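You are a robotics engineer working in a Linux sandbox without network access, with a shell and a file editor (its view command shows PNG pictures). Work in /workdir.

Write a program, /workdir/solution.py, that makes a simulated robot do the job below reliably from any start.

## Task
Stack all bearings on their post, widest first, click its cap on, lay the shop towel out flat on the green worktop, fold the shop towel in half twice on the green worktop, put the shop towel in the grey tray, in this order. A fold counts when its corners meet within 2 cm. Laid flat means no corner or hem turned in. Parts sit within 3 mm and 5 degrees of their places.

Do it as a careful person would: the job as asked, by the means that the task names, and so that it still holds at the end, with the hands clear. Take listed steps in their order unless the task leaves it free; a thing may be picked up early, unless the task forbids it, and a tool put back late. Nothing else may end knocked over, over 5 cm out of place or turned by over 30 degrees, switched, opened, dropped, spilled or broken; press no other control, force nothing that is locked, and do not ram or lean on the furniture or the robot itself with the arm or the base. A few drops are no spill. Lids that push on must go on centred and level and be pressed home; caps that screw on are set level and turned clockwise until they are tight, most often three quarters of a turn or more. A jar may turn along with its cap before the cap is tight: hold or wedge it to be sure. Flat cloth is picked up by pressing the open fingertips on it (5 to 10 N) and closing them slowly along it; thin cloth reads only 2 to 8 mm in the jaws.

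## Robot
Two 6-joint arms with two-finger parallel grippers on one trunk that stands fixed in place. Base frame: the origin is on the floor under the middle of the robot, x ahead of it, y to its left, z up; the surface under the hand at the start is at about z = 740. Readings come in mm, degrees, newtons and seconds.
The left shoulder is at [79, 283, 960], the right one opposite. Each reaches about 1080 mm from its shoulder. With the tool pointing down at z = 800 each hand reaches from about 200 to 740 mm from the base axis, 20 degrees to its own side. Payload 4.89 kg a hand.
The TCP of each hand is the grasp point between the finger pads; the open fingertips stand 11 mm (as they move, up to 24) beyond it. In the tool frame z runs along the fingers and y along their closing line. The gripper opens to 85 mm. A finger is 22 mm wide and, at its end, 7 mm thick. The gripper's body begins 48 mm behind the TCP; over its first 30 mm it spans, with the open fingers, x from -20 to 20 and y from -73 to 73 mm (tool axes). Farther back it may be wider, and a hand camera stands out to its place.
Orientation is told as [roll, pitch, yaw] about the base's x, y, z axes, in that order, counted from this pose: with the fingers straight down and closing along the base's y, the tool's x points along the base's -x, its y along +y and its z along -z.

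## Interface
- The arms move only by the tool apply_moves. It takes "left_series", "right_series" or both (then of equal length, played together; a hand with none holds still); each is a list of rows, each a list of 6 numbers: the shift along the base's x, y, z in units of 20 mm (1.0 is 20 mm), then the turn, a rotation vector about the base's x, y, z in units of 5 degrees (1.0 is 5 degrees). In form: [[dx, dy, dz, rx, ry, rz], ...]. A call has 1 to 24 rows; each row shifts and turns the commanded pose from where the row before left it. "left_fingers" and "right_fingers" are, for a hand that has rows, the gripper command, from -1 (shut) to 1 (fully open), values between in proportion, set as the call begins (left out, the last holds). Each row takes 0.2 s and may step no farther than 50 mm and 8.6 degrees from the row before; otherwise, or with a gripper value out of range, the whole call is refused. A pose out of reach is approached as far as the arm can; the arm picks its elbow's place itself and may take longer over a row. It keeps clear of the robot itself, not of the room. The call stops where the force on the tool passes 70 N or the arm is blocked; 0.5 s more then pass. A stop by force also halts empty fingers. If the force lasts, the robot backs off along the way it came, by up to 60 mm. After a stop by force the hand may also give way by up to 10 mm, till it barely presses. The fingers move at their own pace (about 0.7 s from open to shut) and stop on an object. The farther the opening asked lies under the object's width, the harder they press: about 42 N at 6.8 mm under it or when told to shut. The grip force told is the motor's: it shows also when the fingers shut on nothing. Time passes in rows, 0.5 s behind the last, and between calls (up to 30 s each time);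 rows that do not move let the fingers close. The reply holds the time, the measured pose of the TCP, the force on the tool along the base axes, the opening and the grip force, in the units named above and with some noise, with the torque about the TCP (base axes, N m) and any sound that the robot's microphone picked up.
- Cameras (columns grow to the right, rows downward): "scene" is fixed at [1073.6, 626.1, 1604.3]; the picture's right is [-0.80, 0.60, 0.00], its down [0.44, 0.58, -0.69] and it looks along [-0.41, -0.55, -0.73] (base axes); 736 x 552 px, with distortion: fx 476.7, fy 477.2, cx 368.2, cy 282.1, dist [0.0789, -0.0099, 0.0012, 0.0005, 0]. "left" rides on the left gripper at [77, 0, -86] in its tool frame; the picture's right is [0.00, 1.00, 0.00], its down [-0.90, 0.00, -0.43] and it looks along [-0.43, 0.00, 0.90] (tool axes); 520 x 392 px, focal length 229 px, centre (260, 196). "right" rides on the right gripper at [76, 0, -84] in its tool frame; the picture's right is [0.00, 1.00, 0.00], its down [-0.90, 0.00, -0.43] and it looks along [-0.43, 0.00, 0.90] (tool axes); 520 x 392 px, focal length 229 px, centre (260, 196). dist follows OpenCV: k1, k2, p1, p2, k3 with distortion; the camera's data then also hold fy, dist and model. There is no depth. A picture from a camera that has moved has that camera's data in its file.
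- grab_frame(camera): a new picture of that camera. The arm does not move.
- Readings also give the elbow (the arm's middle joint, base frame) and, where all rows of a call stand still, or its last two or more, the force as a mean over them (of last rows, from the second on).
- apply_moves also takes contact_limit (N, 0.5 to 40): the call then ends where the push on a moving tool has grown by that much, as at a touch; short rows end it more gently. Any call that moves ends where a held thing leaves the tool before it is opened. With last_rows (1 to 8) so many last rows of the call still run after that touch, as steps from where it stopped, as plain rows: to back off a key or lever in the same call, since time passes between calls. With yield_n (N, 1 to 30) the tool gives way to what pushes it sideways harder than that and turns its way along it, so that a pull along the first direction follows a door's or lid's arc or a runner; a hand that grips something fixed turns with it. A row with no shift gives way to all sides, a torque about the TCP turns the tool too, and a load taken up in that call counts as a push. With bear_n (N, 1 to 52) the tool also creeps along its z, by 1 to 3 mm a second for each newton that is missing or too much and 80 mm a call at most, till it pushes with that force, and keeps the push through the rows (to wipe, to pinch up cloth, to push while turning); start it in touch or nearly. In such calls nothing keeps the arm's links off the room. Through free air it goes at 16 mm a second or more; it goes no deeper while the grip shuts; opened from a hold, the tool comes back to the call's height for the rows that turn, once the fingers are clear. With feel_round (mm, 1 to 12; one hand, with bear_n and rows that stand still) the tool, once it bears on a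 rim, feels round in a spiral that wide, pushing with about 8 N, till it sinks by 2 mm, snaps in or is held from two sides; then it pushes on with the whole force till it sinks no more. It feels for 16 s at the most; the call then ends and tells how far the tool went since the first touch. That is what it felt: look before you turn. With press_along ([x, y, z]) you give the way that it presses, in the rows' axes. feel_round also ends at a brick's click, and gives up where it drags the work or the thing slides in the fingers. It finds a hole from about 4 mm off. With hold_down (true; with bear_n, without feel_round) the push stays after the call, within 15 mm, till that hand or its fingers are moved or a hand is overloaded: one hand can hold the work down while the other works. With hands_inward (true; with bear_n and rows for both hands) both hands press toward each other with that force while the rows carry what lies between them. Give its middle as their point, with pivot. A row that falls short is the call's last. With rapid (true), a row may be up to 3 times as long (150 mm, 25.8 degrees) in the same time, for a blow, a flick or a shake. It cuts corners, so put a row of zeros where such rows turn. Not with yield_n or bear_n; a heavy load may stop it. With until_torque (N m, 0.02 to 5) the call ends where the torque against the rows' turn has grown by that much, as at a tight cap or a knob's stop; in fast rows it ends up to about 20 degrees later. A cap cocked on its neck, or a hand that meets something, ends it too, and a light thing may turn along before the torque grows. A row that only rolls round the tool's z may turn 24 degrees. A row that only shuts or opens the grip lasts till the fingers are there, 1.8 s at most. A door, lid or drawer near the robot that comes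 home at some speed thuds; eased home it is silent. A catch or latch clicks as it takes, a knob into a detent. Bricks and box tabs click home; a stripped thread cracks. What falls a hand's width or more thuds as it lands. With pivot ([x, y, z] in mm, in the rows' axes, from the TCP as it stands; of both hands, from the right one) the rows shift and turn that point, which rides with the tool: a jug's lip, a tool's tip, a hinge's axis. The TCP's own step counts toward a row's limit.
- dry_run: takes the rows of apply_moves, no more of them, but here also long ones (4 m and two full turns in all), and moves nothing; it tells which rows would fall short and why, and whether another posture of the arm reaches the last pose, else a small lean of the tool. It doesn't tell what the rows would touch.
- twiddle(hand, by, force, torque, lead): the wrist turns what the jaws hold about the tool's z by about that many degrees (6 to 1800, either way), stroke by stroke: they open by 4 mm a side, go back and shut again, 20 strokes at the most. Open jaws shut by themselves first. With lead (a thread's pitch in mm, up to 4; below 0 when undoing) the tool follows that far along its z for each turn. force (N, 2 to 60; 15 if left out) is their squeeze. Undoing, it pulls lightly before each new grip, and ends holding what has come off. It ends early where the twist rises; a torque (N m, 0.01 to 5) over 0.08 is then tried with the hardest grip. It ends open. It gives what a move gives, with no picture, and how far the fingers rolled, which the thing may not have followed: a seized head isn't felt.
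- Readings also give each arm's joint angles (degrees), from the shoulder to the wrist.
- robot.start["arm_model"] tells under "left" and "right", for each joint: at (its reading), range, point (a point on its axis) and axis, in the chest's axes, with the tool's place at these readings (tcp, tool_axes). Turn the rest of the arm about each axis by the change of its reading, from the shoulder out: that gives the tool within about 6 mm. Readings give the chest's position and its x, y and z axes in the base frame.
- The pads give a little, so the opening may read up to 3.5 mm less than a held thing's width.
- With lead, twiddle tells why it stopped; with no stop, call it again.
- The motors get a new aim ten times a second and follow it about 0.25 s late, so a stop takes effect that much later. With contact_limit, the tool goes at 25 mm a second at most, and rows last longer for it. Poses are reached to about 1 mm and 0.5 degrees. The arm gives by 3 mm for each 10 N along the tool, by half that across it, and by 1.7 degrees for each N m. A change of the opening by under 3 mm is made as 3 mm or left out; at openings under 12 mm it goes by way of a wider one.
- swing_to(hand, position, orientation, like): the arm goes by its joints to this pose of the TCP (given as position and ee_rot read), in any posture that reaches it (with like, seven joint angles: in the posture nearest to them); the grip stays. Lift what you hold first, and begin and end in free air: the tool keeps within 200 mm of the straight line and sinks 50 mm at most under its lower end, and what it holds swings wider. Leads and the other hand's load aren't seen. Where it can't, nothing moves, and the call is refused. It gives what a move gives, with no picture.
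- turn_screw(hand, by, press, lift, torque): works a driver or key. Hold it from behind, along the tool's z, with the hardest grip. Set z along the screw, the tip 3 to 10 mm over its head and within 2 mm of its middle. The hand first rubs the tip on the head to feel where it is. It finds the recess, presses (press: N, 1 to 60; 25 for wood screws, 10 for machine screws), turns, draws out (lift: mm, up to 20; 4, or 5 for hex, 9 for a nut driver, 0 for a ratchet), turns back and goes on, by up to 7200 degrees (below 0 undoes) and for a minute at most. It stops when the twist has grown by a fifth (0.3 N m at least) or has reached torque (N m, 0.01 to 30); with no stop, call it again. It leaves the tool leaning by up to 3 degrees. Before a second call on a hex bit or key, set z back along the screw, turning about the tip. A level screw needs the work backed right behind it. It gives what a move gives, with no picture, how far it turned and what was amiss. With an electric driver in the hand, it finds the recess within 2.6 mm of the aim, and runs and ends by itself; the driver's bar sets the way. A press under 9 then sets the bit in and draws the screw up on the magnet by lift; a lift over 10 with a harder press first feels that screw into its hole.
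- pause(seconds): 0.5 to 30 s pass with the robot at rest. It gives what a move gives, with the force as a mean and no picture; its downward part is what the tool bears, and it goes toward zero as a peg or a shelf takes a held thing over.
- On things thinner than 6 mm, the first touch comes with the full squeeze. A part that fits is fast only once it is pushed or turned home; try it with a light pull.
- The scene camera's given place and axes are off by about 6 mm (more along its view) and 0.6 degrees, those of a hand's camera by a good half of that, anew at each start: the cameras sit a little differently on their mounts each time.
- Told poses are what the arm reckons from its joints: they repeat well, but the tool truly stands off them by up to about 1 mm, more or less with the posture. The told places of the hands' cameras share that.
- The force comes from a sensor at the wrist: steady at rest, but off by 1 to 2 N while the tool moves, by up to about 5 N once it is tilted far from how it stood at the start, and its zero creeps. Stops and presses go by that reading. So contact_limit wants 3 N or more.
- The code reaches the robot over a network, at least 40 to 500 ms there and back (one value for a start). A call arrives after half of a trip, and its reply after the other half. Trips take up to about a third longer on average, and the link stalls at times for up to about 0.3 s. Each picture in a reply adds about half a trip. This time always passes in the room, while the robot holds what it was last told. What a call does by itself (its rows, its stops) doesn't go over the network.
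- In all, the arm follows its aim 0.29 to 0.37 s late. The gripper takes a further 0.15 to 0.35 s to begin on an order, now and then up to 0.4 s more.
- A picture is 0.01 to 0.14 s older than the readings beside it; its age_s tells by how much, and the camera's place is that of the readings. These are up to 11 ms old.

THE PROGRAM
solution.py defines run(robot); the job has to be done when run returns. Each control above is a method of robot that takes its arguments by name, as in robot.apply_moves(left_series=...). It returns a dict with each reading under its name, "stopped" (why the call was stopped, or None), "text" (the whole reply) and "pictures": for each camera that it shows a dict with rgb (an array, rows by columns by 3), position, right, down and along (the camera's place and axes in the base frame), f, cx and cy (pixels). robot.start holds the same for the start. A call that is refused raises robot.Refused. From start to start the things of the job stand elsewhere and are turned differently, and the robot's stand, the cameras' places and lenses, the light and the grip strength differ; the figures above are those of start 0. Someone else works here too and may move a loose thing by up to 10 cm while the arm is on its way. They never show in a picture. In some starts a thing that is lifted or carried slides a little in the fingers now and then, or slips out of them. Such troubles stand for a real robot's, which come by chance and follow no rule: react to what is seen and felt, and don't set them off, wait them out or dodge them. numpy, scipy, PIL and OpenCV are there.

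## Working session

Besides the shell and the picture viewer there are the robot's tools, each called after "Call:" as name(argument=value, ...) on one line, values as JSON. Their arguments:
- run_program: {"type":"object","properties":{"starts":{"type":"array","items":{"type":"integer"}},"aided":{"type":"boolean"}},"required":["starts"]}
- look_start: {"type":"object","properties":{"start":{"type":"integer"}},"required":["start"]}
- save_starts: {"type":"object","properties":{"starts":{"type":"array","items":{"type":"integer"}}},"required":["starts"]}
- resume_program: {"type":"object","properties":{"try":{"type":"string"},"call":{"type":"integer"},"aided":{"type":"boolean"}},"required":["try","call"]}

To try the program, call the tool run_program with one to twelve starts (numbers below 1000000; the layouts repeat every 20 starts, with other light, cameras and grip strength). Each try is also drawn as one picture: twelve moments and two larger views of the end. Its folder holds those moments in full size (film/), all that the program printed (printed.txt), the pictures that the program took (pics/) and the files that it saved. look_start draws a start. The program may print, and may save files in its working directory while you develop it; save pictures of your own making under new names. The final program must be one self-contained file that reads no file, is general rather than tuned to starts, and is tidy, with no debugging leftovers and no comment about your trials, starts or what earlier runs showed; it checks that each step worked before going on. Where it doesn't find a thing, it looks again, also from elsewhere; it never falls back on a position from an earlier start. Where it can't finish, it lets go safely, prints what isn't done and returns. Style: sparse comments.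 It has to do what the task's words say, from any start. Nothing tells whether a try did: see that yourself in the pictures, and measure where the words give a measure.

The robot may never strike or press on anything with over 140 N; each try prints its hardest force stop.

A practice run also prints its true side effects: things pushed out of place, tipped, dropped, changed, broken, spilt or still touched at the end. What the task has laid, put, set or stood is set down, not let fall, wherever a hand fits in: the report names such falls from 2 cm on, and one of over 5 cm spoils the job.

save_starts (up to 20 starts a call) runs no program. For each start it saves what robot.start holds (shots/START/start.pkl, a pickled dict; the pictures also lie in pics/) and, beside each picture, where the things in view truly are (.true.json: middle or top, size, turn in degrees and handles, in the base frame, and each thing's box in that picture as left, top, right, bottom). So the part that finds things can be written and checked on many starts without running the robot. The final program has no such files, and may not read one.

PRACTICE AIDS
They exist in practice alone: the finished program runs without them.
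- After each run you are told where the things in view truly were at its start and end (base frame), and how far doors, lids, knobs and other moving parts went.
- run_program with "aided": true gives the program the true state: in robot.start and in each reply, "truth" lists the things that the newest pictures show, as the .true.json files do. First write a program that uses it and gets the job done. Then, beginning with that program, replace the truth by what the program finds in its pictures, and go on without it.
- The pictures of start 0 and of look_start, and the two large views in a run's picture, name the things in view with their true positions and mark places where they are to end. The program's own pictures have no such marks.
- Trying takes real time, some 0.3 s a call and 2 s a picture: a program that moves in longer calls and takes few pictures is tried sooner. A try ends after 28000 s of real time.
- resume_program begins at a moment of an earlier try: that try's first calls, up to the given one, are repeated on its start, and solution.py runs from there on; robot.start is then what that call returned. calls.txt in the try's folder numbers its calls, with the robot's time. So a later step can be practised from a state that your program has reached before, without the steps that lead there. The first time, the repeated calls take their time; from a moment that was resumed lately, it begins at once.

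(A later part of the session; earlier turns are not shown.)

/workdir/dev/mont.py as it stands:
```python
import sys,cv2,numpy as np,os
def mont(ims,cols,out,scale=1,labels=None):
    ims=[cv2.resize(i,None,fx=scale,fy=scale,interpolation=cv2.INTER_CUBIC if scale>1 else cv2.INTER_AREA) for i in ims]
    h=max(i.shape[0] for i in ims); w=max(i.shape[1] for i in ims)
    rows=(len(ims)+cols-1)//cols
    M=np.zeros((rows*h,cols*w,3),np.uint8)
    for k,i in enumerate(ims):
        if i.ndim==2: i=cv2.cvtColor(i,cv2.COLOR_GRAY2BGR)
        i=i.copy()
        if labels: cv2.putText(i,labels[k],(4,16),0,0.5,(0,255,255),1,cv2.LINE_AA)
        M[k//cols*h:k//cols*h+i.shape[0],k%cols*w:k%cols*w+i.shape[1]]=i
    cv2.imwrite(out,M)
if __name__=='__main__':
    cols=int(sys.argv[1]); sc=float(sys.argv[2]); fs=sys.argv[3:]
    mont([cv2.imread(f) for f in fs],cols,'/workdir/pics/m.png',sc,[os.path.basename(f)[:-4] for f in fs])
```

Call:
run_program(starts=[0,3,8,12,15,16,18,7], aided=true)

```text
start 0: the program ran to its end; ended at 252 s after 128 calls; force stops 0; side effects: none; picture: runs/021_start0/film.png
truly, at the start (base frame, mm): white-sealed bearing middle [726.0, 240.0, 755.0], turned -90.0 degrees; black-sealed bearing middle [644.0, 118.0, 756.0], turned -90.0 degrees; blue-sealed bearing middle [611.0, 220.0, 756.0], turned -28.0 degrees; red-sealed bearing middle [723.0, 87.0, 755.0], turned 39.0 degrees; green-sealed bearing middle [612.0, 293.0, 752.0], turned -130.0 degrees; orange-sealed bearing middle [736.0, 170.0, 754.0], turned -90.0 degrees; brown-sealed bearing middle [676.0, 180.0, 753.0], turned -90.0 degrees; keeper cap middle [478.0, 225.0, 758.0], turned 77.0 degrees; shop towel middle [712.0, -206.0, 761.0], its own corners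 [[684.0, -205.0, 741.0], [627.0, -290.0, 759.0], [769.0, -255.0, 741.0], [806.0, -76.0, 744.0]], 25% lying open; green worktop top [797.0, -210.0, 740.0], turned -90.0 degrees; grey tray top [603.0, -550.0, 744.0], turned -84.0 degrees; bearing post middle [523.0, 140.0, 804.0], turned -90.0 degrees; bearing board middle [608.0, 180.0, 744.0], turned -90.0 degrees
truly, at the end (base frame, mm): white-sealed bearing middle [726.0, 240.0, 755.0], turned -90.0 degrees; black-sealed bearing middle [644.0, 118.0, 756.0], turned -90.0 degrees; blue-sealed bearing middle [611.0, 220.0, 756.0], turned -28.0 degrees; red-sealed bearing middle [723.0, 87.0, 755.0], turned 39.0 degrees; green-sealed bearing middle [612.0, 293.0, 752.0], turned -130.0 degrees; orange-sealed bearing middle [736.0, 170.0, 754.0], turned -90.0 degrees; brown-sealed bearing middle [676.0, 180.0, 753.0], turned -90.0 degrees; keeper cap middle [478.0, 225.0, 758.0], turned 77.0 degrees; shop towel middle [624.0, -60.0, 744.0], its own corners [[431.0, -150.0, 749.0], [796.0, -134.0, 752.0], [803.0, -142.0, 742.0], [436.0, -149.0, 747.0]], 44% lying open; green worktop top [797.0, -210.0, 740.0], turned -90.0 degrees; grey tray top [603.0, -550.0, 744.0], turned -84.0 degrees; bearing board middle [608.0, 180.0, 744.0], turned -90.0 degrees; bearing post middle [523.0, 140.0, 804.0], turned -90.0 degrees

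start 3: the program ran to its end; ended at 292 s after 167 calls; force stops 0; side effects: none; picture: runs/021_start3/film.png
truly, at the start (base frame, mm): white-sealed bearing middle [422.0, 139.0, 755.0], turned -42.0 degrees; black-sealed bearing middle [586.0, 1.0, 756.0], turned -104.0 degrees; blue-sealed bearing middle [593.0, 161.0, 756.0], turned 147.0 degrees; red-sealed bearing middle [698.0, -3.0, 755.0], turned -157.0 degrees; green-sealed bearing middle [510.0, 170.0, 754.0], turned 81.0 degrees; orange-sealed bearing middle [686.0, 70.0, 754.0], turned -90.0 degrees; brown-sealed bearing middle [584.0, 91.0, 753.0], turned -154.0 degrees; keeper cap middle [731.0, 176.0, 749.0], turned -28.0 degrees; shop towel middle [639.0, -328.0, 760.0], its own corners [[608.0, -322.0, 741.0], [528.0, -388.0, 742.0], [689.0, -396.0, 744.0], [767.0, -225.0, 741.0]], 27% lying open; green worktop top [747.0, -310.0, 740.0], turned -90.0 degrees; grey tray top [555.0, -615.0, 744.0], turned -109.0 degrees; bearing board middle [558.0, 80.0, 744.0], turned -90.0 degrees; bearing post middle [473.0, 40.0, 804.0], turned -90.0 degrees
truly, at the end (base frame, mm): white-sealed bearing middle [422.0, 139.0, 755.0], turned -42.0 degrees; black-sealed bearing middle [586.0, 1.0, 756.0], turned -104.0 degrees; blue-sealed bearing middle [593.0, 161.0, 756.0], turned 147.0 degrees; red-sealed bearing middle [698.0, -3.0, 755.0], turned -157.0 degrees; green-sealed bearing middle [510.0, 170.0, 754.0], turned 81.0 degrees; orange-sealed bearing middle [686.0, 70.0, 754.0], turned -90.0 degrees; brown-sealed bearing middle [584.0, 91.0, 753.0], turned -154.0 degrees; keeper cap middle [731.0, 176.0, 749.0], turned -28.0 degrees; shop towel middle [651.0,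 -222.0, 742.0], its own corners [[836.0, -418.0, 754.0], [837.0, -52.0, 741.0], [464.0, -22.0, 751.0], [467.0, -396.0, 741.0]], 97% lying open; green worktop top [747.0, -310.0, 740.0], turned -90.0 degrees; grey tray top [555.0, -615.0, 744.0], turned -109.0 degrees; blue t-shirt middle [845.0, -672.0, 784.0], its own corners (two of the hem, then the upper outer ends) [[751.0, -680.0, 743.0], [855.0, -654.0, 742.0], [764.0, -798.0, 752.0], [776.0, -613.0, 741.0]], the middle of its top edge [954.0, -704.0, 744.0], 12% lying open; bearing board middle [558.0, 80.0, 744.0], turned -90.0 degrees; grey tray middle [555.0, -615.0, 757.0], turned -109.0 degrees; bearing post middle [473.0, 40.0, 804.0], turned -90.0 degrees

start 8: the program ran to its end; ended at 297 s after 172 calls; force stops 0; side effects: none; picture: runs/021_start8/film.png
truly, at the start (base frame, mm): white-sealed bearing middle [669.0, 271.0, 755.0], turned -104.0 degrees; black-sealed bearing middle [594.0, 118.0, 756.0], turned -90.0 degrees; blue-sealed bearing middle [533.0, 284.0, 756.0], turned -159.0 degrees; red-sealed bearing middle [699.0, 111.0, 755.0], turned -36.0 degrees; green-sealed bearing middle [533.0, 217.0, 754.0], turned 171.0 degrees; orange-sealed bearing middle [686.0, 170.0, 754.0], turned -90.0 degrees; brown-sealed bearing middle [615.0, 187.0, 753.0], turned 148.0 degrees; keeper cap middle [452.0, 304.0, 752.0], turned 9.0 degrees; shop towel middle [601.0, -164.0, 760.0], its own corners [[575.0, -146.0, 741.0], [493.0, -213.0, 742.0], [653.0, -260.0, 742.0], [745.0, -53.0, 741.0]], 27% lying open; green worktop top [747.0, -210.0, 740.0], turned -90.0 degrees; grey tray top [556.0, -565.0, 744.0], turned -117.0 degrees; new copper coil middle [708.0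, 660.0, 759.0], turned -90.0 degrees; red scrap tray middle [828.0, 630.0, 757.0], turned -90.0 degrees; wing nut middle [768.0, 797.0, 867.0], turned -90.0 degrees; bearing post middle [473.0, 140.0, 804.0], turned -90.0 degrees; bearing board middle [558.0, 180.0, 744.0], turned -90.0 degrees
truly, at the end (base frame, mm): white-sealed bearing middle [669.0, 271.0, 755.0], turned -104.0 degrees; black-sealed bearing middle [594.0, 118.0, 756.0], turned -90.0 degrees; red-sealed bearing middle [699.0, 111.0, 755.0], turned -36.0 degrees; green-sealed bearing middle [533.0, 217.0, 754.0], turned 171.0 degrees; orange-sealed bearing middle [686.0, 170.0, 754.0], turned -90.0 degrees; brown-sealed bearing middle [615.0, 187.0, 753.0], turned 148.0 degrees; shop towel middle [561.0, -553.0, 748.0], its own corners [[519.0, -427.0, 751.0], [529.0, -443.0, 761.0], [502.0, -447.0, 756.0], [515.0, -426.0, 751.0]], 26% lying open; green worktop top [747.0, -210.0, 740.0], turned -90.0 degrees; grey tray top [556.0, -565.0, 744.0], turned -117.0 degrees; blue t-shirt middle [845.0, -572.0, 784.0], its own corners (two of the hem, then the upper outer ends) [[751.0, -580.0, 743.0], [855.0, -554.0, 742.0], [764.0, -698.0, 752.0], [776.0, -513.0, 741.0]], the middle of its top edge [954.0, -604.0, 744.0], 12% lying open; grey tray middle [556.0, -565.0, 757.0], turned -117.0 degrees; bearing post middle [473.0, 140.0, 804.0], turned -90.0 degrees; bearing board middle [558.0, 180.0, 744.0], turned -90.0 degrees; new copper coil middle [708.0, 660.0, 759.0], turned -90.0 degrees

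start 12: the program ran to its end; ended at 460 s after 274 calls; force stops 0; side effects: none; picture: runs/021_start12/film.png
truly, at the start (base frame, mm): white-sealed bearing middle [599.0, 308.0, 755.0], turned -46.0 degrees; black-sealed bearing middle [494.0, 134.0, 756.0], turned -11.0 degrees; blue-sealed bearing middle [504.0, 318.0, 756.0], turned -111.0 degrees; red-sealed bearing middle [580.0, 158.0, 755.0], turned -90.0 degrees; green-sealed bearing middle [363.0, 267.0, 754.0], turned 28.0 degrees; orange-sealed bearing middle [586.0, 220.0, 754.0], turned -90.0 degrees; brown-sealed bearing middle [526.0, 230.0, 753.0], turned -90.0 degrees; keeper cap middle [282.0, 240.0, 752.0], turned 91.0 degrees; shop towel middle [492.0, -133.0, 760.0], its own corners [[463.0, -139.0, 741.0], [420.0, -234.0, 742.0], [568.0, -192.0, 741.0], [549.0, 1.0, 742.0]], 24% lying open; green worktop top [647.0, -160.0, 740.0], turned -90.0 degrees; grey tray top [457.0, -462.0, 744.0], turned -60.0 degrees; bearing board middle [458.0, 230.0, 744.0], turned -90.0 degrees; bearing post middle [373.0, 190.0, 804.0], turned -90.0 degrees; new copper coil middle [608.0, 710.0, 759.0], turned -90.0 degrees
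truly, at the end (base frame, mm): white-sealed bearing middle [599.0, 308.0, 755.0], turned -46.0 degrees; black-sealed bearing middle [494.0, 134.0, 756.0], turned -11.0 degrees; blue-sealed bearing middle [504.0, 318.0, 756.0], turned -111.0 degrees; red-sealed bearing middle [580.0, 158.0, 755.0], turned -90.0 degrees; green-sealed bearing middle [363.0, 267.0, 754.0], turned 28.0 degrees; orange-sealed bearing middle [586.0, 220.0, 754.0], turned -90.0 degrees; brown-sealed bearing middle [526.0, 230.0, 753.0], turned -90.0 degrees; keeper cap middle [282.0, 240.0, 752.0], turned 91.0 degrees; shop towel middle [472.0, -444.0, 749.0], its own corners [[514.0, -302.0, 745.0], [487.0, -321.0, 747.0], [497.0, -311.0, 745.0], [478.0, -338.0, 759.0]], 27% lying open; green worktop top [647.0, -160.0, 740.0], turned -90.0 degrees; grey tray top [457.0, -462.0, 744.0], turned -60.0 degrees; blue t-shirt middle [745.0, -522.0, 784.0], its own corners (two of the hem, then the upper outer ends) [[651.0, -530.0, 743.0], [755.0, -504.0, 742.0], [664.0, -648.0, 752.0], [676.0, -463.0, 741.0]], the middle of its top edge [854.0, -554.0, 744.0], 12% lying open; grey tray middle [457.0, -462.0, 757.0], turned -60.0 degrees; bearing board middle [458.0, 230.0, 744.0], turned -90.0 degrees; bearing post middle [373.0, 190.0, 804.0], turned -90.0 degrees; new copper coil middle [608.0, 710.0, 759.0], turned -90.0 degrees

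start 15: the program ran to its end; ended at 400 s after 271 calls; force stops 0; side effects: none; picture: runs/021_start15/film.png
truly, at the start (base frame, mm): white-sealed bearing middle [638.0, 195.0, 755.0], turned 85.0 degrees; black-sealed bearing middle [513.0, 76.0, 756.0], turned -38.0 degrees; blue-sealed bearing middle [546.0, 250.0, 752.0], turned -113.0 degrees; red-sealed bearing middle [656.0, 62.0, 755.0], turned 72.0 degrees; green-sealed bearing middle [441.0, 192.0, 754.0], turned 151.0 degrees; orange-sealed bearing middle [636.0, 120.0, 754.0], turned -90.0 degrees; brown-sealed bearing middle [576.0, 130.0, 753.0], turned -90.0 degrees; keeper cap middle [339.0, 105.0, 754.0], turned -49.0 degrees; shop towel middle [608.0, -220.0, 760.0], its own corners [[592.0, -190.0, 741.0], [500.0, -257.0, 747.0], [664.0, -311.0, 743.0], [720.0, -120.0, 741.0]], 26% lying open; green worktop top [697.0, -260.0, 740.0], turned -90.0 degrees; grey tray top [523.0, -551.0, 744.0], turned -77.0 degrees; new copper coil middle [658.0, 610.0, 759.0], turned -90.0 degrees; bearing post middle [423.0, 90.0, 804.0], turned -90.0 degrees; red scrap tray middle [778.0, 580.0, 757.0], turned -90.0 degrees; bearing board middle [508.0, 130.0, 744.0], turned -90.0 degrees
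truly, at the end (base frame, mm): white-sealed bearing middle [638.0, 195.0, 755.0], turned 85.0 degrees; black-sealed bearing middle [513.0, 76.0, 756.0], turned -38.0 degrees; blue-sealed bearing middle [546.0, 250.0, 752.0], turned -113.0 degrees; red-sealed bearing middle [656.0, 62.0, 755.0], turned 72.0 degrees; green-sealed bearing middle [441.0, 192.0, 754.0], turned 151.0 degrees; orange-sealed bearing middle [636.0, 120.0, 754.0], turned -90.0 degrees; brown-sealed bearing middle [576.0, 130.0, 753.0], turned -90.0 degrees; keeper cap middle [339.0, 105.0, 754.0], turned -49.0 degrees; shop towel middle [622.0, -234.0, 742.0], its own corners [[815.0, -322.0, 764.0], [438.0, -310.0, 756.0], [427.0, -326.0, 741.0], [817.0, -325.0, 741.0]], 51% lying open; green worktop top [697.0, -260.0, 740.0], turned -90.0 degrees; grey tray top [523.0, -551.0, 744.0], turned -77.0 degrees

start 16: the program ran to its end; ended at 323 s after 209 calls; force stops 0; side effects: none; picture: runs/021_start16/film.png
truly, at the start (base frame, mm): white-sealed bearing middle [622.0, 348.0, 755.0], turned -20.0 degrees; black-sealed bearing middle [574.0, 215.0, 756.0], turned -18.0 degrees; blue-sealed bearing middle [527.0, 352.0, 756.0], turned -138.0 degrees; red-sealed bearing middle [684.0, 196.0, 755.0], turned 12.0 degrees; green-sealed bearing middle [392.0, 306.0, 752.0], turned -8.0 degrees; orange-sealed bearing middle [686.0, 270.0, 754.0], turned -90.0 degrees; brown-sealed bearing middle [626.0, 280.0, 753.0], turned -90.0 degrees; keeper cap middle [416.0, 356.0, 758.0], turned 14.0 degrees; shop towel middle [653.0, -65.0, 761.0], its own corners [[623.0, -74.0, 741.0], [595.0, -176.0, 745.0], [728.0, -124.0, 741.0], [730.0, 77.0, 741.0]],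 24% lying open; green worktop top [747.0, -110.0, 740.0], turned -90.0 degrees; grey tray top [588.0, -474.0, 744.0], turned -89.0 degrees; bearing post middle [473.0, 240.0, 804.0], turned -90.0 degrees; bearing board middle [558.0, 280.0, 744.0], turned -90.0 degrees
truly, at the end (base frame, mm): white-sealed bearing middle [622.0, 348.0, 755.0], turned -20.0 degrees; black-sealed bearing middle [574.0, 215.0, 756.0], turned -18.0 degrees; blue-sealed bearing middle [527.0, 352.0, 756.0], turned -138.0 degrees; red-sealed bearing middle [684.0, 196.0, 755.0], turned 12.0 degrees; green-sealed bearing middle [392.0, 306.0, 752.0], turned -8.0 degrees; orange-sealed bearing middle [686.0, 270.0, 754.0], turned -90.0 degrees; brown-sealed bearing middle [626.0, 280.0, 753.0], turned -90.0 degrees; keeper cap middle [416.0, 356.0, 758.0], turned 14.0 degrees; shop towel middle [584.0, -467.0, 748.0], its own corners [[502.0, -366.0, 765.0], [521.0, -394.0, 760.0], [495.0, -369.0, 745.0], [486.0, -371.0, 745.0]], 26% lying open; green worktop top [747.0, -110.0, 740.0], turned -90.0 degrees; grey tray top [588.0, -474.0, 744.0], turned -89.0 degrees; blue t-shirt middle [845.0, -472.0, 784.0], its own corners (two of the hem, then the upper outer ends) [[751.0, -480.0, 743.0], [855.0, -454.0, 742.0], [764.0, -598.0, 752.0], [776.0, -413.0, 741.0]], the middle of its top edge [954.0, -504.0, 744.0], 12% lying open; grey tray middle [588.0, -474.0, 757.0], turned -89.0 degrees; bearing post middle [473.0, 240.0, 804.0], turned -90.0 degrees; bearing board middle [558.0, 280.0, 744.0], turned -90.0 degrees

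start 18: the program ran to its end; ended at 476 s after 216 calls; force stops 0; side effects: none; picture: runs/021_start18/film.png
truly, at the start (base frame, mm): white-sealed bearing middle [566.0, 263.0, 755.0], turned 170.0 degrees; black-sealed bearing middle [464.0, 87.0, 756.0], turned -26.0 degrees; blue-sealed bearing middle [316.0, 292.0, 754.0], turned 75.0 degrees; red-sealed bearing middle [556.0, 111.0, 755.0], turned -67.0 degrees; green-sealed bearing middle [244.0, 284.0, 752.0], turned -154.0 degrees; orange-sealed bearing middle [536.0, 170.0, 754.0], turned -90.0 degrees; brown-sealed bearing middle [434.0, 174.0, 753.0], turned -69.0 degrees; keeper cap middle [377.0, 61.0, 749.0], turned 2.0 degrees; shop towel middle [496.0, -235.0, 761.0], its own corners [[473.0, -200.0, 741.0], [391.0, -275.0, 743.0], [514.0, -350.0, 750.0], [615.0, -136.0, 741.0]], 25% lying open; green worktop top [597.0, -210.0, 740.0], turned -90.0 degrees; red scrap tray middle [678.0, 630.0, 757.0], turned -90.0 degrees; new copper coil middle [558.0, 660.0, 759.0], turned -90.0 degrees
truly, at the end (base frame, mm): white-sealed bearing middle [566.0, 263.0, 755.0], turned 170.0 degrees; black-sealed bearing middle [457.0, 105.0, 756.0], turned -34.0 degrees; blue-sealed bearing middle [316.0, 292.0, 754.0], turned 75.0 degrees; red-sealed bearing middle [556.0, 111.0, 755.0], turned -67.0 degrees; green-sealed bearing middle [244.0, 284.0, 752.0], turned -154.0 degrees; orange-sealed bearing middle [536.0, 170.0, 754.0], turned -90.0 degrees; brown-sealed bearing middle [434.0, 174.0, 753.0], turned -69.0 degrees; keeper cap middle [377.0, 61.0, 749.0], turned 2.0 degrees; shop towel middle [642.0, -130.0, 742.0], its own corners [[841.0, 51.0, 750.0],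 [476.0, 60.0, 741.0], [434.0, -315.0, 750.0], [814.0, -320.0, 754.0]], 97% lying open; green worktop top [597.0, -210.0, 740.0], turned -90.0 degrees; grey tray top [400.0, -506.0, 744.0], turned -80.0 degrees; blue t-shirt middle [695.0, -572.0, 784.0], its own corners (two of the hem, then the upper outer ends) [[601.0, -580.0, 743.0], [705.0, -554.0, 742.0], [614.0, -698.0, 752.0], [626.0, -513.0, 741.0]], the middle of its top edge [804.0, -604.0, 744.0], 12% lying open

start 7: the program ran to its end; ended at 270 s after 137 calls; force stops 0; side effects: none; picture: runs/021_start7/film.png
truly, at the start (base frame, mm): white-sealed bearing middle [703.0, 359.0, 755.0], turned -64.0 degrees; black-sealed bearing middle [583.0, 185.0, 756.0], turned -132.0 degrees; blue-sealed bearing middle [568.0, 342.0, 756.0], turned -94.0 degrees; red-sealed bearing middle [680.0, 181.0, 755.0], turned 114.0 degrees; green-sealed bearing middle [496.0, 388.0, 754.0], turned 117.0 degrees; orange-sealed bearing middle [699.0, 258.0, 754.0], turned 6.0 degrees; brown-sealed bearing middle [626.0, 280.0, 753.0], turned -90.0 degrees; shop towel middle [605.0, -59.0, 759.0], its own corners [[581.0, -41.0, 741.0], [493.0, -117.0, 745.0], [636.0, -170.0, 741.0], [750.0, 31.0, 741.0]], 27% lying open; green worktop top [747.0, -110.0, 740.0], turned -90.0 degrees; grey tray top [588.0, -467.0, 744.0], turned -96.0 degrees; bearing board middle [558.0, 280.0, 744.0], turned -90.0 degrees; new copper coil middle [708.0, 760.0, 759.0], turned -90.0 degrees; bearing post middle [473.0, 240.0, 804.0], turned -90.0 degrees; red scrap tray middle [828.0, 730.0, 757.0], turned -90.0 degrees
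truly, at the end (base frame, mm): white-sealed bearing middle [703.0, 359.0, 755.0], turned -64.0 degrees; black-sealed bearing middle [583.0, 185.0, 756.0], turned -132.0 degrees; blue-sealed bearing middle [568.0, 342.0, 756.0], turned -94.0 degrees; red-sealed bearing middle [680.0, 181.0, 755.0], turned 114.0 degrees; green-sealed bearing middle [496.0, 388.0, 754.0], turned 117.0 degrees; orange-sealed bearing middle [699.0, 258.0, 754.0], turned 6.0 degrees; brown-sealed bearing middle [626.0, 280.0, 753.0], turned -90.0 degrees; keeper cap middle [390.0, 400.0, 749.0], turned 163.0 degrees; shop towel middle [674.0, -71.0, 742.0], its own corners [[514.0, 127.0, 741.0], [523.0, -271.0, 741.0], [788.0, -251.0, 744.0], [820.0, 88.0, 744.0]], 82% lying open; green worktop top [747.0, -110.0, 740.0], turned -90.0 degrees; grey tray top [588.0, -467.0, 744.0], turned -96.0 degrees; blue t-shirt middle [845.0, -472.0, 784.0], its own corners (two of the hem, then the upper outer ends) [[751.0, -480.0, 743.0], [855.0, -454.0, 742.0], [764.0, -598.0, 752.0], [776.0, -413.0, 741.0]], the middle of its top edge [954.0, -504.0, 744.0], 12% lying open; bearing board middle [558.0, 280.0, 744.0], turned -90.0 degrees; grey tray middle [588.0, -467.0, 757.0], turned -96.0 degrees; bearing post middle [473.0, 240.0, 804.0], turned -90.0 degrees
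```

```bash
cd /workdir; cat > dev/lg.sh <<'EOF'
#!/bin/bash
# usage: lg.sh PATTERN dirs...
p=$1; shift
for d in "$@"; do echo "== $d"; grep -E "$p" $d/log.txt | sed 's/array(//g; s/np.float64(//g; s/\])/]/g; s/  */ /g; s/\. / /g; s/\.\]/]/g; s/\.,/,/g' | cut -c1-${W:-200}; done
EOF
chmod +x dev/lg.sh; dev/lg.sh "^(17|VAR|survey|spread|   taut|smooth|slide|FLAT|UNF|fold|HALF|QUAR|STOW|GAPS (fold|tray))" runs/021_start{0,3,7,8}
```

```text
== runs/021_start0
1798201636.32
VARIANT 0.0 [ 603.4 -551.6] 6.08 [ 625 -152.6] [625 -52.6]
survey 0 20.5 0.25 0.78 [160 231 204 208] [ 0 26.5 11.9 17.1] [ 724.2 -210.3] 15.84 54.1
spread [([800, -91], 1, 0.79), ([ 783, -281], None, 0.07)] [5 5] False
 taut 275.2 ['left', 'right']
survey 1 68.2 0.77 0.91 [288 397 337 374] [ 0 3.1 11.5 27.3] [ 654.1 -185.4] 6.73 30.0
spread [([453, -52], 0, 1.0), ([ 487, -311], 1, 1.0)] [ 84 -76] True
 taut 346.2 ['left', 'right']
survey 2 117.1 0.97 0.97 [399 394 395 395] [ 3.5 7 3.8 16.6] [ 626.8 -158.9] 0.51 29.0
smooth [ 828.7 -353.6] 16.55 right 0 14 2.8
survey 3 136.5 0.97 0.97 [399 394 395 395] [3.9 6.1 4 5.1] [ 627.4 -158.8] 0.52 30.0
FLAT 136.5
fold 1 0.0 [(135, 20), (47, 20)]
survey 4 181.3 0.49 0.97 [403 199 391 195] [4.5 4.2 4.4 2.6] [ 539.4 -150.2] 2.66 23.33
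GAPS fold1 [ 7 7 386 390 391 396] 0.51
HALF 11.47
slide [ 539.4 -150.2] [ 629.4 -165.2] [625 -52.6] 87.34 11.46
survey 5 207.6 0.44 0.88 [199 396 147 377] [4 3.6 1.8 2.5] [640.3 -77.4] -4.29 36.67
fold 2 0.0 None
survey 6 212.8 0.44 0.88 [199 396 147 378] [4.2 3.6 2.2 2.3] [640.7 -77 ] -4.09 36.5
slide [640.7 -77 ] [625 -52.6] [625 -52.6] 4.09 1.45
survey 7 232.5 0.43 0.87 [197 399 142 377] [3.7 3 1.8 3.3] [628.2 -59.6] -2.2 28.29
fold 2 2.0 None
survey 8 239.2 0.43 0.87 [197 400 142 376] [3.7 3.1 2.2 2.8] [628 -59.9] -2.29 28.29
fold 2 4.0 None
survey 9 245.9 0.43 0.87 [197 400 142 377] [3.7 3.4 1.1 2.8] [628.1 -59.6] -2.2 28.29
fold 2 6.0 None
survey 10 251.7 0.43 0.87 [197 399 142 377] [3.5 3.2 2 3.1] [628.6 -59.6] -2.15 28.96
QUARTER None
STOWED None
1798202502.96
== runs/021_start3
1798201581.23
VARIANT 0.0 [ 660 -654.8] 70.66 [ 625 -240.8] [ 625 -243.8]
survey 0 15.4 0.27 0.77 [133 230 213 217] [ 0 5.4 16.4 15.8] [ 655.2 -343.6] 3.01 54.46
spread alone right [ 759 -242] False
 taut 0.0 ['right']
survey 1 54.2 0.33 0.57 [275 414 272 387] [49.5 0 95 inf] [ 617.8 -276.8] -18.09 61.43
spread [([ 515, -135], None, 0.23), ([ 806, -238], 1, 0.6)] [-71 -71] False
 taut 328.3 ['left', 'right']
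survey 2 95.9 0.45 0.57 [358 308 801 673] [ inf 0 inf 460.3] [ 697.5 -220.5] -11.13 -15.53
spread [([814, -82], None, 0.05), ([ 805, -409], 1, 0.6)] [2 2] False
 taut 324.7 ['left', 'right']
survey 3 134.4 0.54 0.71 [ 365 264 1941 1688] [ inf 3.6 6.7 1581.1] [ 684.5 -221.9] -4.24 1.81
spread [([811, -65], None, 0.11), ([ 802, -397], 1, 0.6)] [2 2] False
 taut 334.4 ['left', 'right']
survey 4 170.7 0.66 0.81 [344 273 377 306] [2.2 0 8 0 ] [ 676.3 -220.1] -2.87 -3.3
spread [([ 514, -357], 0, 1.0), ([ 815, -396], 1, 0.6)] [ 5 -82] True
 taut 284.77 ['left', 'right']
survey 5 210.4 0.73 0.93 [307 350 352 336] [ 7.2 3.8 2.1 32.2] [ 652 -267.2] 7.54 47.01
spread [([ 468, -129], 1, 1.0), ([ 584, -413], None, 0.01)] [ 93 -126] True
 taut 309.9 ['left', 'right']
survey 6 254.8 0.82 0.88 [338 391 321 314] [ 3.3 7 20.2 5.5] [ 684.4 -292.2] 14.6 -1.01
spread [([794, -91], 1, 0.6), ([ 466, -170], 0, 1.0)] [112 -20] True
 taut 335.9 ['left', 'right']
UNFINISHED the towel does not lie flat
1798202811.44
== runs/021_start7
1798201581.46
VARIANT 11.0 [ 589.3 -469.1] 83.69 [625 -66.1] [625 -47.1]
survey 0 15.0 0.26 0.76 [174 236 195 200] [ 6.1 4.4 27.6 7.5] [622.7 -65.9] -6.07 120.18
spread [([740, 17], 1, 0.72), ([ 649, -146], None, 0.05)] [29 29] False
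 taut 275.4 ['left', 'right']
survey 1 56.1 0.72 0.87 [310 374 352 340] [21 1.1 17.2 23.1] [666.9 -98.2] 5.78 14.02
spread [([807, 67], 1, 0.6), ([ 778, -240], None, 0.13)] [5 5] False
 taut 299.0 ['left', 'right']
survey 2 91.6 0.87 0.89 [401 387 398 333] [ 2.4 2.2 22.7 14.7] [667.6 -84.7] 4.36 27.08
spread [([805, 107], 1, 0.6), ([ 811, -242], None, 0.11)] [-1 -1] False
 taut 326.1 ['left', 'right']
survey 3 128.1 0.84 0.88 [402 387 401 331] [ 3.7 2.5 29.4 6.2] [658.8 -74.9] 0.95 44.65
spread [([823, 90], 1, 0.6), ([ 813, -248], None, 0.18)] [2 2] False
 taut 325.0 ['left', 'right']
survey 4 164.5 0.86 0.92 [399 379 398 344] [ 1.7 1.4 25.4 3.6] [658.4 -72.6] 2.26 40.79
spread [([807, 112], 1, 0.6), ([ 812, -235], None, 0.09)] [-1 -1] False
 taut 340.0 ['left', 'right']
survey 5 202.0 0.84 0.91 [398 377 401 332] [ 1.3 2.4 39.3 2.1] [665.6 -70.1] 3.93 38.79
spread [([769, 118], None, 0.01), ([ 827, -247], 1, 0.86)] [-9 -9] False
 taut 361.7 ['left', 'right']
survey 6 238.1 0.82 0.95 [399 329 397 331] [1 2.8 6.9 7.2] [670.6 -65.1] -1.55 32.46
spread [([820, 110], None, 0.12), ([ 815, -250], 1, 0.6)] [1 1] False
 taut 338.6 ['left', 'right']
UNFINISHED the towel does not lie flat
1798202724.54
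== runs/021_start8
1798201636.65
VARIANT 11.0 [ 557.3 -566 ] 62.99 [ 625 -155] [ 625 -101]
survey 0 18.8 0.27 0.7 [164 208 275 169] [10 0 15.3 7.6] [ 611.5 -144.1] -24.65 123.06
spread [([734, -67], 1, 0.72), ([ 639, -271], None, 0.12)] [25 25] False
 taut 305.2 ['left', 'right']
survey 1 62.3 0.9 0.96 [376 393 362 367] [ 4.5 1.2 14 9.4] [ 651.9 -180.5] 5.85 -0.09
spread [([453, -27], 0, 1.0), ([ 493, -370], 1, 1.0)] [ 85 -92] True
 taut 346.6 ['left', 'right']
survey 2 107.6 0.97 0.97 [396 394 396 392] [ 0 7.9 3.4 18.4] [ 628.1 -158.4] 1.55 24.74
smooth [ 829.1 -351.9] 18.36 right 0 14 2.8
survey 3 125.8 0.97 0.98 [396 390 396 392] [0 7.2 3.1 3.2] [ 627.5 -158.4] 1.46 24.74
FLAT 125.8
fold 1 0.0 [(137, 20), (47, 20)]
survey 4 172.5 0.49 0.97 [398 200 398 194] [ 1.7 10.5 1.5 3 ] [ 535.9 -156.7] 1.83 25.74
GAPS fold1 [ 8 11 376 383 387 394] 0.51
HALF 6.47
slide [ 535.9 -156.7] [ 595.9 -171.7] [ 625 -101] 88.17 6.91
survey 5 197.0 0.49 0.98 [199 400 196 394] [9.5 2.3 2.3 0 ] [ 627.4 -104.8] -0.67 45.0
fold 2 0.0 [(-45, 20), (43, 20)]
survey 6 243.7 0.25 0.9 [201 203 202 197] [14.4 10.6 8.4 0 ] [ 531.1 -107.1] -3.18 72.59
GAPS fold2 [11 12 15 21 22 25] 0.25
QUARTER 11.76
survey 7 295.9 0.27 0.91 [213 210 200 206] [ 2.1 13.5 1.8 10 ] [ 561.9 -555.8] -22.72 -51.7
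GAPS tray [ 4 21 24 25 27 28] 0.26
STOWED 20.85
1798202703.1
```

```bash
cd /workdir && dev/lg.sh "^(VAR|survey|spread|   taut|smooth|slide|FLAT|UNF|fold|HALF|QUAR|STOW|GAPS (fold|tray))" runs/021_start{12,15,16,18} | cut -c1-130
```

```text
== runs/021_start12
VARIANT 11.0 [ 458.5 -462 ] 30.49 [625 -76] [625 -51]
survey 0 16.4 0.24 0.8 [167 220 191 201] [ 3 25 16.8 17.5] [ 502.9 -134.5] 25.08 43.01
spread [([549, -25], None, 0.16), ([ 454, -224], None, 0.09)] [26 26] True
 taut 442.8 ['left', 'right']
survey 1 62.0 0.4 0.5 [440 348 357 368] [10.8 71.2 inf 39.1] [806.5 -87.8] -39.84 67.0
spread [([808, 130], None, 0.22), ([ 588, -130], 0, 1.0)] [169 -54] True
 taut 343.0 ['left', 'right']
survey 2 105.8 0.98 0.92 [398 377 398 393] [ 2.1 3 12.4 1.4] [642 -29.5] -5.45 -59.5
slide [642 -29.5] [642 -89.5] [625 -76] 5.45 351.78
survey 3 121.3 0.92 0.93 [391 362 393 385] [ 1.6 4.9 20.1 2 ] [638.6 -87.4] -2.39 -3.26
spread [([ 453, -265], 1, 0.91), ([ 810, -287], 0, 1.0)] [ -1 -176] True
 taut 346.03 ['left', 'right']
survey 4 162.5 0.98 0.96 [396 398 398 395] [20.3 0.8 23.1 8.4] [629.8 -73 ] 0.37 -3.68
smooth [ 436.8 -277.2] 20.33 right 0 14 2.8
smooth [828 126.2] 23.06 left 0 14 2.8
smooth [ 832 -272] 8.38 right 0 14 2.8
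survey 5 195.1 0.98 0.97 [399 397 400 394] [26.3 0 3.1 7.6] [629.6 -77.4] 0.45 -0.54
smooth [ 435 -282.2] 26.32 right 0 14 1.2
survey 6 209.6 0.98 0.97 [399 397 400 393] [23.5 3.7 3.7 7.8] [629.4 -77.4] 0.67 0.54
spread [([810, 108], 0, 0.85), ([ 809, -256], 1, 0.69)] [0 0] False
 taut 352.4 ['left', 'right']
survey 7 246.7 0.98 0.97 [407 399 394 395] [11.6 9.2 2.7 4.5] [631.5 -75.5] 0.0 -3.25
smooth [ 434.2 -279 ] 11.56 right 0 14 2.8
survey 8 263.2 0.99 0.97 [408 399 395 396] [7.7 8.7 2.6 4.4] [632 -75] 0.0 -4.25
FLAT 263.2
fold 1 0.0 [(-46, 10), (46, 20)]
survey 9 304.6 0.48 0.94 [395 192 397 193] [5.6 1.1 8.1 3 ] [548 -79.4] -3.22 -1.01
GAPS fold1 [ 18 24 373 377 390 393] 0.5
HALF 9.97
slide [548 -79.4] [638 -94.4] [625 -51] 93.22 80.65
survey 10 327.3 0.5 0.97 [198 399 197 400] [1.5 4.8 2 8.7] [629.6 -54.1] 1.0 40.32
fold 2 0.0 [(-44, 20), (46, 20)]
survey 11 355.4 0.5 0.97 [198 399 197 405] [ 2.4 6.2 10.1 9.4] [640.8 -52.9] 0.55 28.25
slide [640.8 -52.9] [625 -51] [625 -51] -0.55 0.8
survey 12 370.8 0.5 0.98 [200 400 193 402] [1.6 3.3 8.6 7.3] [629 -51.5] 0.0 41.37
fold 2 2.0 [(-45, 20), (47, 20)]
survey 13 414.3 0.26 0.88 [198 208 200 206] [ 5.4 13.1 16.4 0 ] [529.7 -62.4] -1.47 78.75
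GAPS fold2 [14 17 24 27 34 39] 0.27
QUARTER 30.05
survey 14 459.4 0.27 0.91 [194 226 197 205] [ 0 0 6.8 18 ] [ 475.5 -443.4] 35.42 -65.42
GAPS tray [14 19 23 33 36 53] 0.27
STOWED None
== runs/021_start15
VARIANT 0.0 [ 523.9 -552.3] 13.43 [ 625 -181.3] [ 625 -230.3]
survey 0 16.0 0.26 0.74 [125 213 241 199] [15.4 1.4 25.8 10.2] [ 630.5 -208.6] -32.15 37.55
spread [([ 712, -135], 1, 1.0), ([ 654, -337], None, 0.15)] [16 16] False
 taut 296.9 ['left', 'right']
survey 1 57.4 0.8 0.92 [329 400 349 349] [ 3.6 2.6 15.4 8.9] [ 643.6 -193.4] 4.79 28.03
spread [([445, -52], 0, 1.0), ([ 483, -352], 1, 0.61)] [ 89 -92] True
 taut 300.2 ['left', 'right']
survey 2 93.0 0.81 0.94 [315 397 333 395] [ 3.5 11.8 7.8 0 ] [ 637 -184.6] 2.24 35.48
spread [([810, -30], 0, 0.99), ([452, -38], 1, 0.54)] [190 13] True
 taut 341.72 ['left', 'right']
survey 3 136.3 0.98 0.98 [398 398 398 390] [ 2.1 3.8 3.9 18.7] [ 640.2 -188.4] -0.88 1.77
slide [ 640.2 -188.4] [ 625 -181.3] [ 625 -181.3] 0.88 55.47
survey 4 154.2 0.97 0.98 [397 391 398 380] [ 2.1 3.3 2.4 18 ] [ 629.6 -184.3] -0.52 5.99
smooth [ 821.5 -385.2] 18.01 right 0 14 2.8
survey 5 169.6 0.9 0.91 [396 400 373 361] [ 0 4.5 2.2 10.8] [ 639.2 -205.9] -3.65 4.48
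smooth [ 827.3 -406.8] 10.85 right 0 14 1.2
survey 6 184.5 0.91 0.92 [396 400 377 364] [ 0.6 4.6 2.1 13.2] [ 639.9 -206.4] -3.58 2.86
spread [([466, -12], 1, 1.0), ([ 476, -380], 0, 0.93)] [101 -89] True
 taut 356.1 ['left', 'right']
survey 7 224.8 0.97 0.96 [399 402 394 398] [34.9 3.6 20 7.3] [ 636.6 -182.8] 1.06 8.99
smooth [ 440.2 -386.3] 34.92 right 0 14 2.8
smooth [835.8 20.3] 20.01 left 0 14 2.8
survey 8 250.3 0.97 0.96 [397 402 394 400] [36.6 3.6 6.6 6.3] [ 636.1 -182.4] 0.99 8.99
smooth [ 438.7 -385.7] 36.59 right 0 14 1.2
survey 9 265.4 0.97 0.96 [395 402 399 397] [35.7 3.5 6 7.6] [ 635.1 -182.6] 1.04 9.01
spread [([817, 4], 0, 0.76), ([451, -4], 1, 0.86)] [182 -1] True
 taut 370.6 ['left', 'right']
survey 10 317.8 0.97 0.97 [401 400 396 392] [6.7 5.7 4 6 ] [ 635.6 -192.2] 3.66 2.74
FLAT 317.8
fold 1 0.0 [(-42, 20), (49, 20)]
survey 11 355.0 0.5 0.97 [405 196 409 195] [5.5 7.4 1.8 4.1] [ 548.3 -195.5] 3.93 -3.3
GAPS fold1 [ 24 25 376 381 387 391] 0.51
HALF 7.04
slide [ 548.3 -195.5] [ 548.3 -195.5] [ 625 -230.3] 86.07 176.52
survey 12 375.2 0.5 0.98 [200 396 200 401] [8.2 2.5 2.2 5.1] [ 623.9 -230.6] 0.19 59.95
fold 2 0.0 None
survey 13 383.2 0.49 0.98 [199 397 198 400] [8.3 2.8 2.6 3.2] [ 623 -230.4] 0.52 60.84
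fold 2 2.0 None
survey 14 388.8 0.5 0.98 [199 397 199 402] [8.3 2.4 1.3 4.2] [ 623.5 -230 ] 0.35 60.51
fold 2 4.0 None
survey 15 394.6 0.5 0.98 [199 397 200 401] [7.5 2.5 2.4 3.7] [ 624.4 -230.2] 0.18 60.35
fold 2 6.0 None
survey 16 400.1 0.5 0.98 [199 396 200 401] [7.9 2.5 1.5 5.1] [ 623.9 -230.2] 0.18 60.37
QUARTER None
STOWED None
== runs/021_start16
VARIANT 11.0 [ 586.9 -475.3] 1.23 [625 -65.3] [625 -45.3]
survey 0 16.2 0.25 0.77 [140 254 176 228] [13.7 13.3 20.5 0 ] [671.6 -50 ] 40.1 82.59
spread [([724, 69], None, 0.15), ([ 633, -166], None, 0.17)] [21 21] False
 taut 430.1 ['left', 'right']
survey 1 59.6 0.52 0.64 [404 316 400 364] [ 3.8 14.7 inf 54.8] [794.7 -77.7] -36.96 31.09
spread [([797, 158], 1, 1.0), ([ 575, -130], 0, 1.0)] [131 -50] True
 taut 350.53 ['left', 'right']
survey 2 101.1 0.98 0.97 [401 403 394 396] [ 2 4.8 15 7.7] [629.5 -65.2] 0.17 40.27
smooth [831.2 136.2] 14.97 left 0 14 2.8
survey 3 117.5 0.98 0.98 [399 403 396 396] [2.1 4.5 7.5 7.9] [629.1 -65.2] 0.21 40.27
FLAT 117.5
fold 1 0.0 [(135, 20), (45, 20)]
survey 4 157.1 0.51 0.96 [400 195 397 201] [ 8 15.2 0 4 ] [538.9 -57.4] 2.86 26.52
GAPS fold1 [ 10 17 377 386 387 396] 0.51
HALF 16.77
slide [538.9 -57.4] [598.9 -57.4] [625 -45.3] 87.14 4.82
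survey 5 179.4 0.5 0.96 [199 402 203 399] [13.5 1.6 0 7.5] [628.3 -51.6] -1.09 45.0
fold 2 0.0 [(-47, 20), (42, 20)]
survey 6 203.8 0.5 0.97 [198 400 199 401] [13.2 1.4 2.1 12.1] [639.6 -49.2] -2.14 32.14
slide [639.6 -49.2] [625 -45.3] [625 -45.3] 2.14 0.76
survey 7 219.1 0.5 0.97 [202 400 200 398] [13.3 2.9 3.6 12.3] [625.8 -46.2] -0.44 46.78
smooth [ 823.1 -149.7] 12.3 right 0 14 2.8
survey 8 233.7 0.5 0.97 [201 399 200 399] [14.1 3 2.6 9.7] [625.8 -46.3] -0.43 47.17
fold 2 2.0 [(-46, 20), (44, 20)]
survey 9 277.4 0.25 0.89 [190 205 192 206] [ 9.9 13.7 0 9.9] [532 -33.7] 2.44 78.0
GAPS fold2 [13 17 26 32 33 41] 0.26
QUARTER 25.32
survey 10 322.6 0.28 0.92 [220 217 206 200] [ 8.1 12.1 10.5 3.2] [ 584.9 -469.1] -2.89 -43.18
GAPS tray [ 9 21 26 34 39 44] 0.26
STOWED 34.56
== runs/021_start18
VARIANT 0.0 [ 401.5 -506.3] 9.66 [ 625 -137.3] [625 -99.3]
survey 0 19.4 0.25 0.74 [ 94 225 192 184] [0 0 5.5 6.7] [ 506.4 -247.7] -0.54 -7.2
spread [([ 605, -151], 1, 1.0), ([ 527, -339], None, 0.1)] [23 23] False
 taut 306.1 ['left', 'right']
survey 1 62.2 0.78 0.9 [323 395 319 348] [ 2.2 4.2 12.6 3.2] [ 660.3 -170.2] 10.15 -2.74
spread [([809, 5], 1, 0.6), ([454, -45], 0, 1.0)] [198 -7] True
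 taut 338.77 ['left', 'right']
survey 2 106.1 0.97 0.96 [401 395 398 396] [ 1.8 2.8 21.5 3.8] [ 637.4 -119.9] -1.64 -9.47
slide [ 637.4 -119.9] [ 625 -137.3] [ 625 -137.3] 1.64 51.82
survey 3 123.8 0.96 0.95 [394 384 390 397] [ 1.8 7 18.8 2.9] [ 630.8 -130.9] -1.52 -0.47
smooth [823.3 53.1] 18.84 left 0 14 2.8
survey 4 140.1 0.88 0.88 [398 354 359 398] [ 3.2 0 13.3 3.5] [ 643.3 -122 ] -1.22 -6.47
smooth [824 51.9] 13.26 left 0 14 1.2
survey 5 157.8 0.25 0.68 [185 184 169 248] [16.1 3.6 9.7 11 ] [ 508.6 -123.6] 18.75 61.66
spread [([568, -7], None, 0.25), ([ 427, -234], None, 0.2)] [98 32] True
 taut 365.2 ['left', 'right']
survey 6 202.6 0.69 0.75 [308 410 373 394] [ 0 1.6 17.4 inf] [ 729.6 -180.5] 24.1 25.02
spread [([827, 53], 0, 0.85), ([ 498, -110], 1, 1.0)] [154 -23] True
 taut 348.45 ['left', 'right']
survey 7 250.9 0.96 0.96 [392 386 393 393] [ 1.6 10.9 9.3 8.7] [ 628.1 -141.3] 2.39 8.7
smooth [433 48.7] 10.95 left 0 -8 2.8
smooth [819 64.7] 9.27 left 0 14 2.8
smooth [ 829.6 -328.5] 8.67 right 0 14 2.8
survey 8 285.6 0.94 0.94 [395 387 394 388] [ 2.3 16.5 7.4 3.9] [ 606.9 -117.8] 1.85 -4.47
spread [([ 436, -298], 0, 0.91), ([ 792, -297], 1, 0.85)] [ -2 -182] True
 taut 323.36 ['left', 'right']
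survey 9 335.2 0.87 0.94 [365 363 392 363] [ 2.2 12 0 8.5] [ 641.1 -163.4] 7.29 -3.52
spread [([784, 36], 0, 0.55), ([456, -4], 1, 0.61)] [170 -5] True
 taut 317.94 ['left', 'right']
survey 10 379.3 0.93 0.95 [399 374 376 388] [ 7.7 16.7 5.6 18.6] [ 641.3 -135 ] -1.31 9.53
smooth [460.7 68.9] 16.71 left 0 -22 2.8
smooth [ 830.5 -329.8] 18.62 right 0 14 2.8
survey 11 406.4 0.95 0.94 [402 383 380 395] [ 7.6 20 5.6 8.3] [ 641.4 -127.7] -0.57 0.64
smooth [453.4 73.9] 19.95 left -30 -22 1.2
smooth [ 838.5 -331.8] 8.33 right 0 14 1.2
survey 12 432.3 0.94 0.93 [403 381 383 397] [ 8.5 23.9 4.5 9.4] [ 641 -123.7] -2.36 -7.47
spread [([ 455, -298], 0, 0.66), ([ 816, -313], 1, 0.62)] [ -1 -180] True
 taut 349.75 ['left', 'right']
UNFINISHED the towel does not lie flat
```

```bash
cd /workdir && python3 dev/mont.py 8 0.33 runs/021_start3/cloth_0[0-6].jpg runs/021_start0/cloth_05.jpg runs/021_start7/cloth_0[0-6].jpg runs/021_start0/cloth_07.jpg  runs/021_start18/cloth_{00,01,02,03,04,05,06,07,08,09,10,11,12,13,14}.jpg 2>&1 | tail -1
```

```text
(no output)
```

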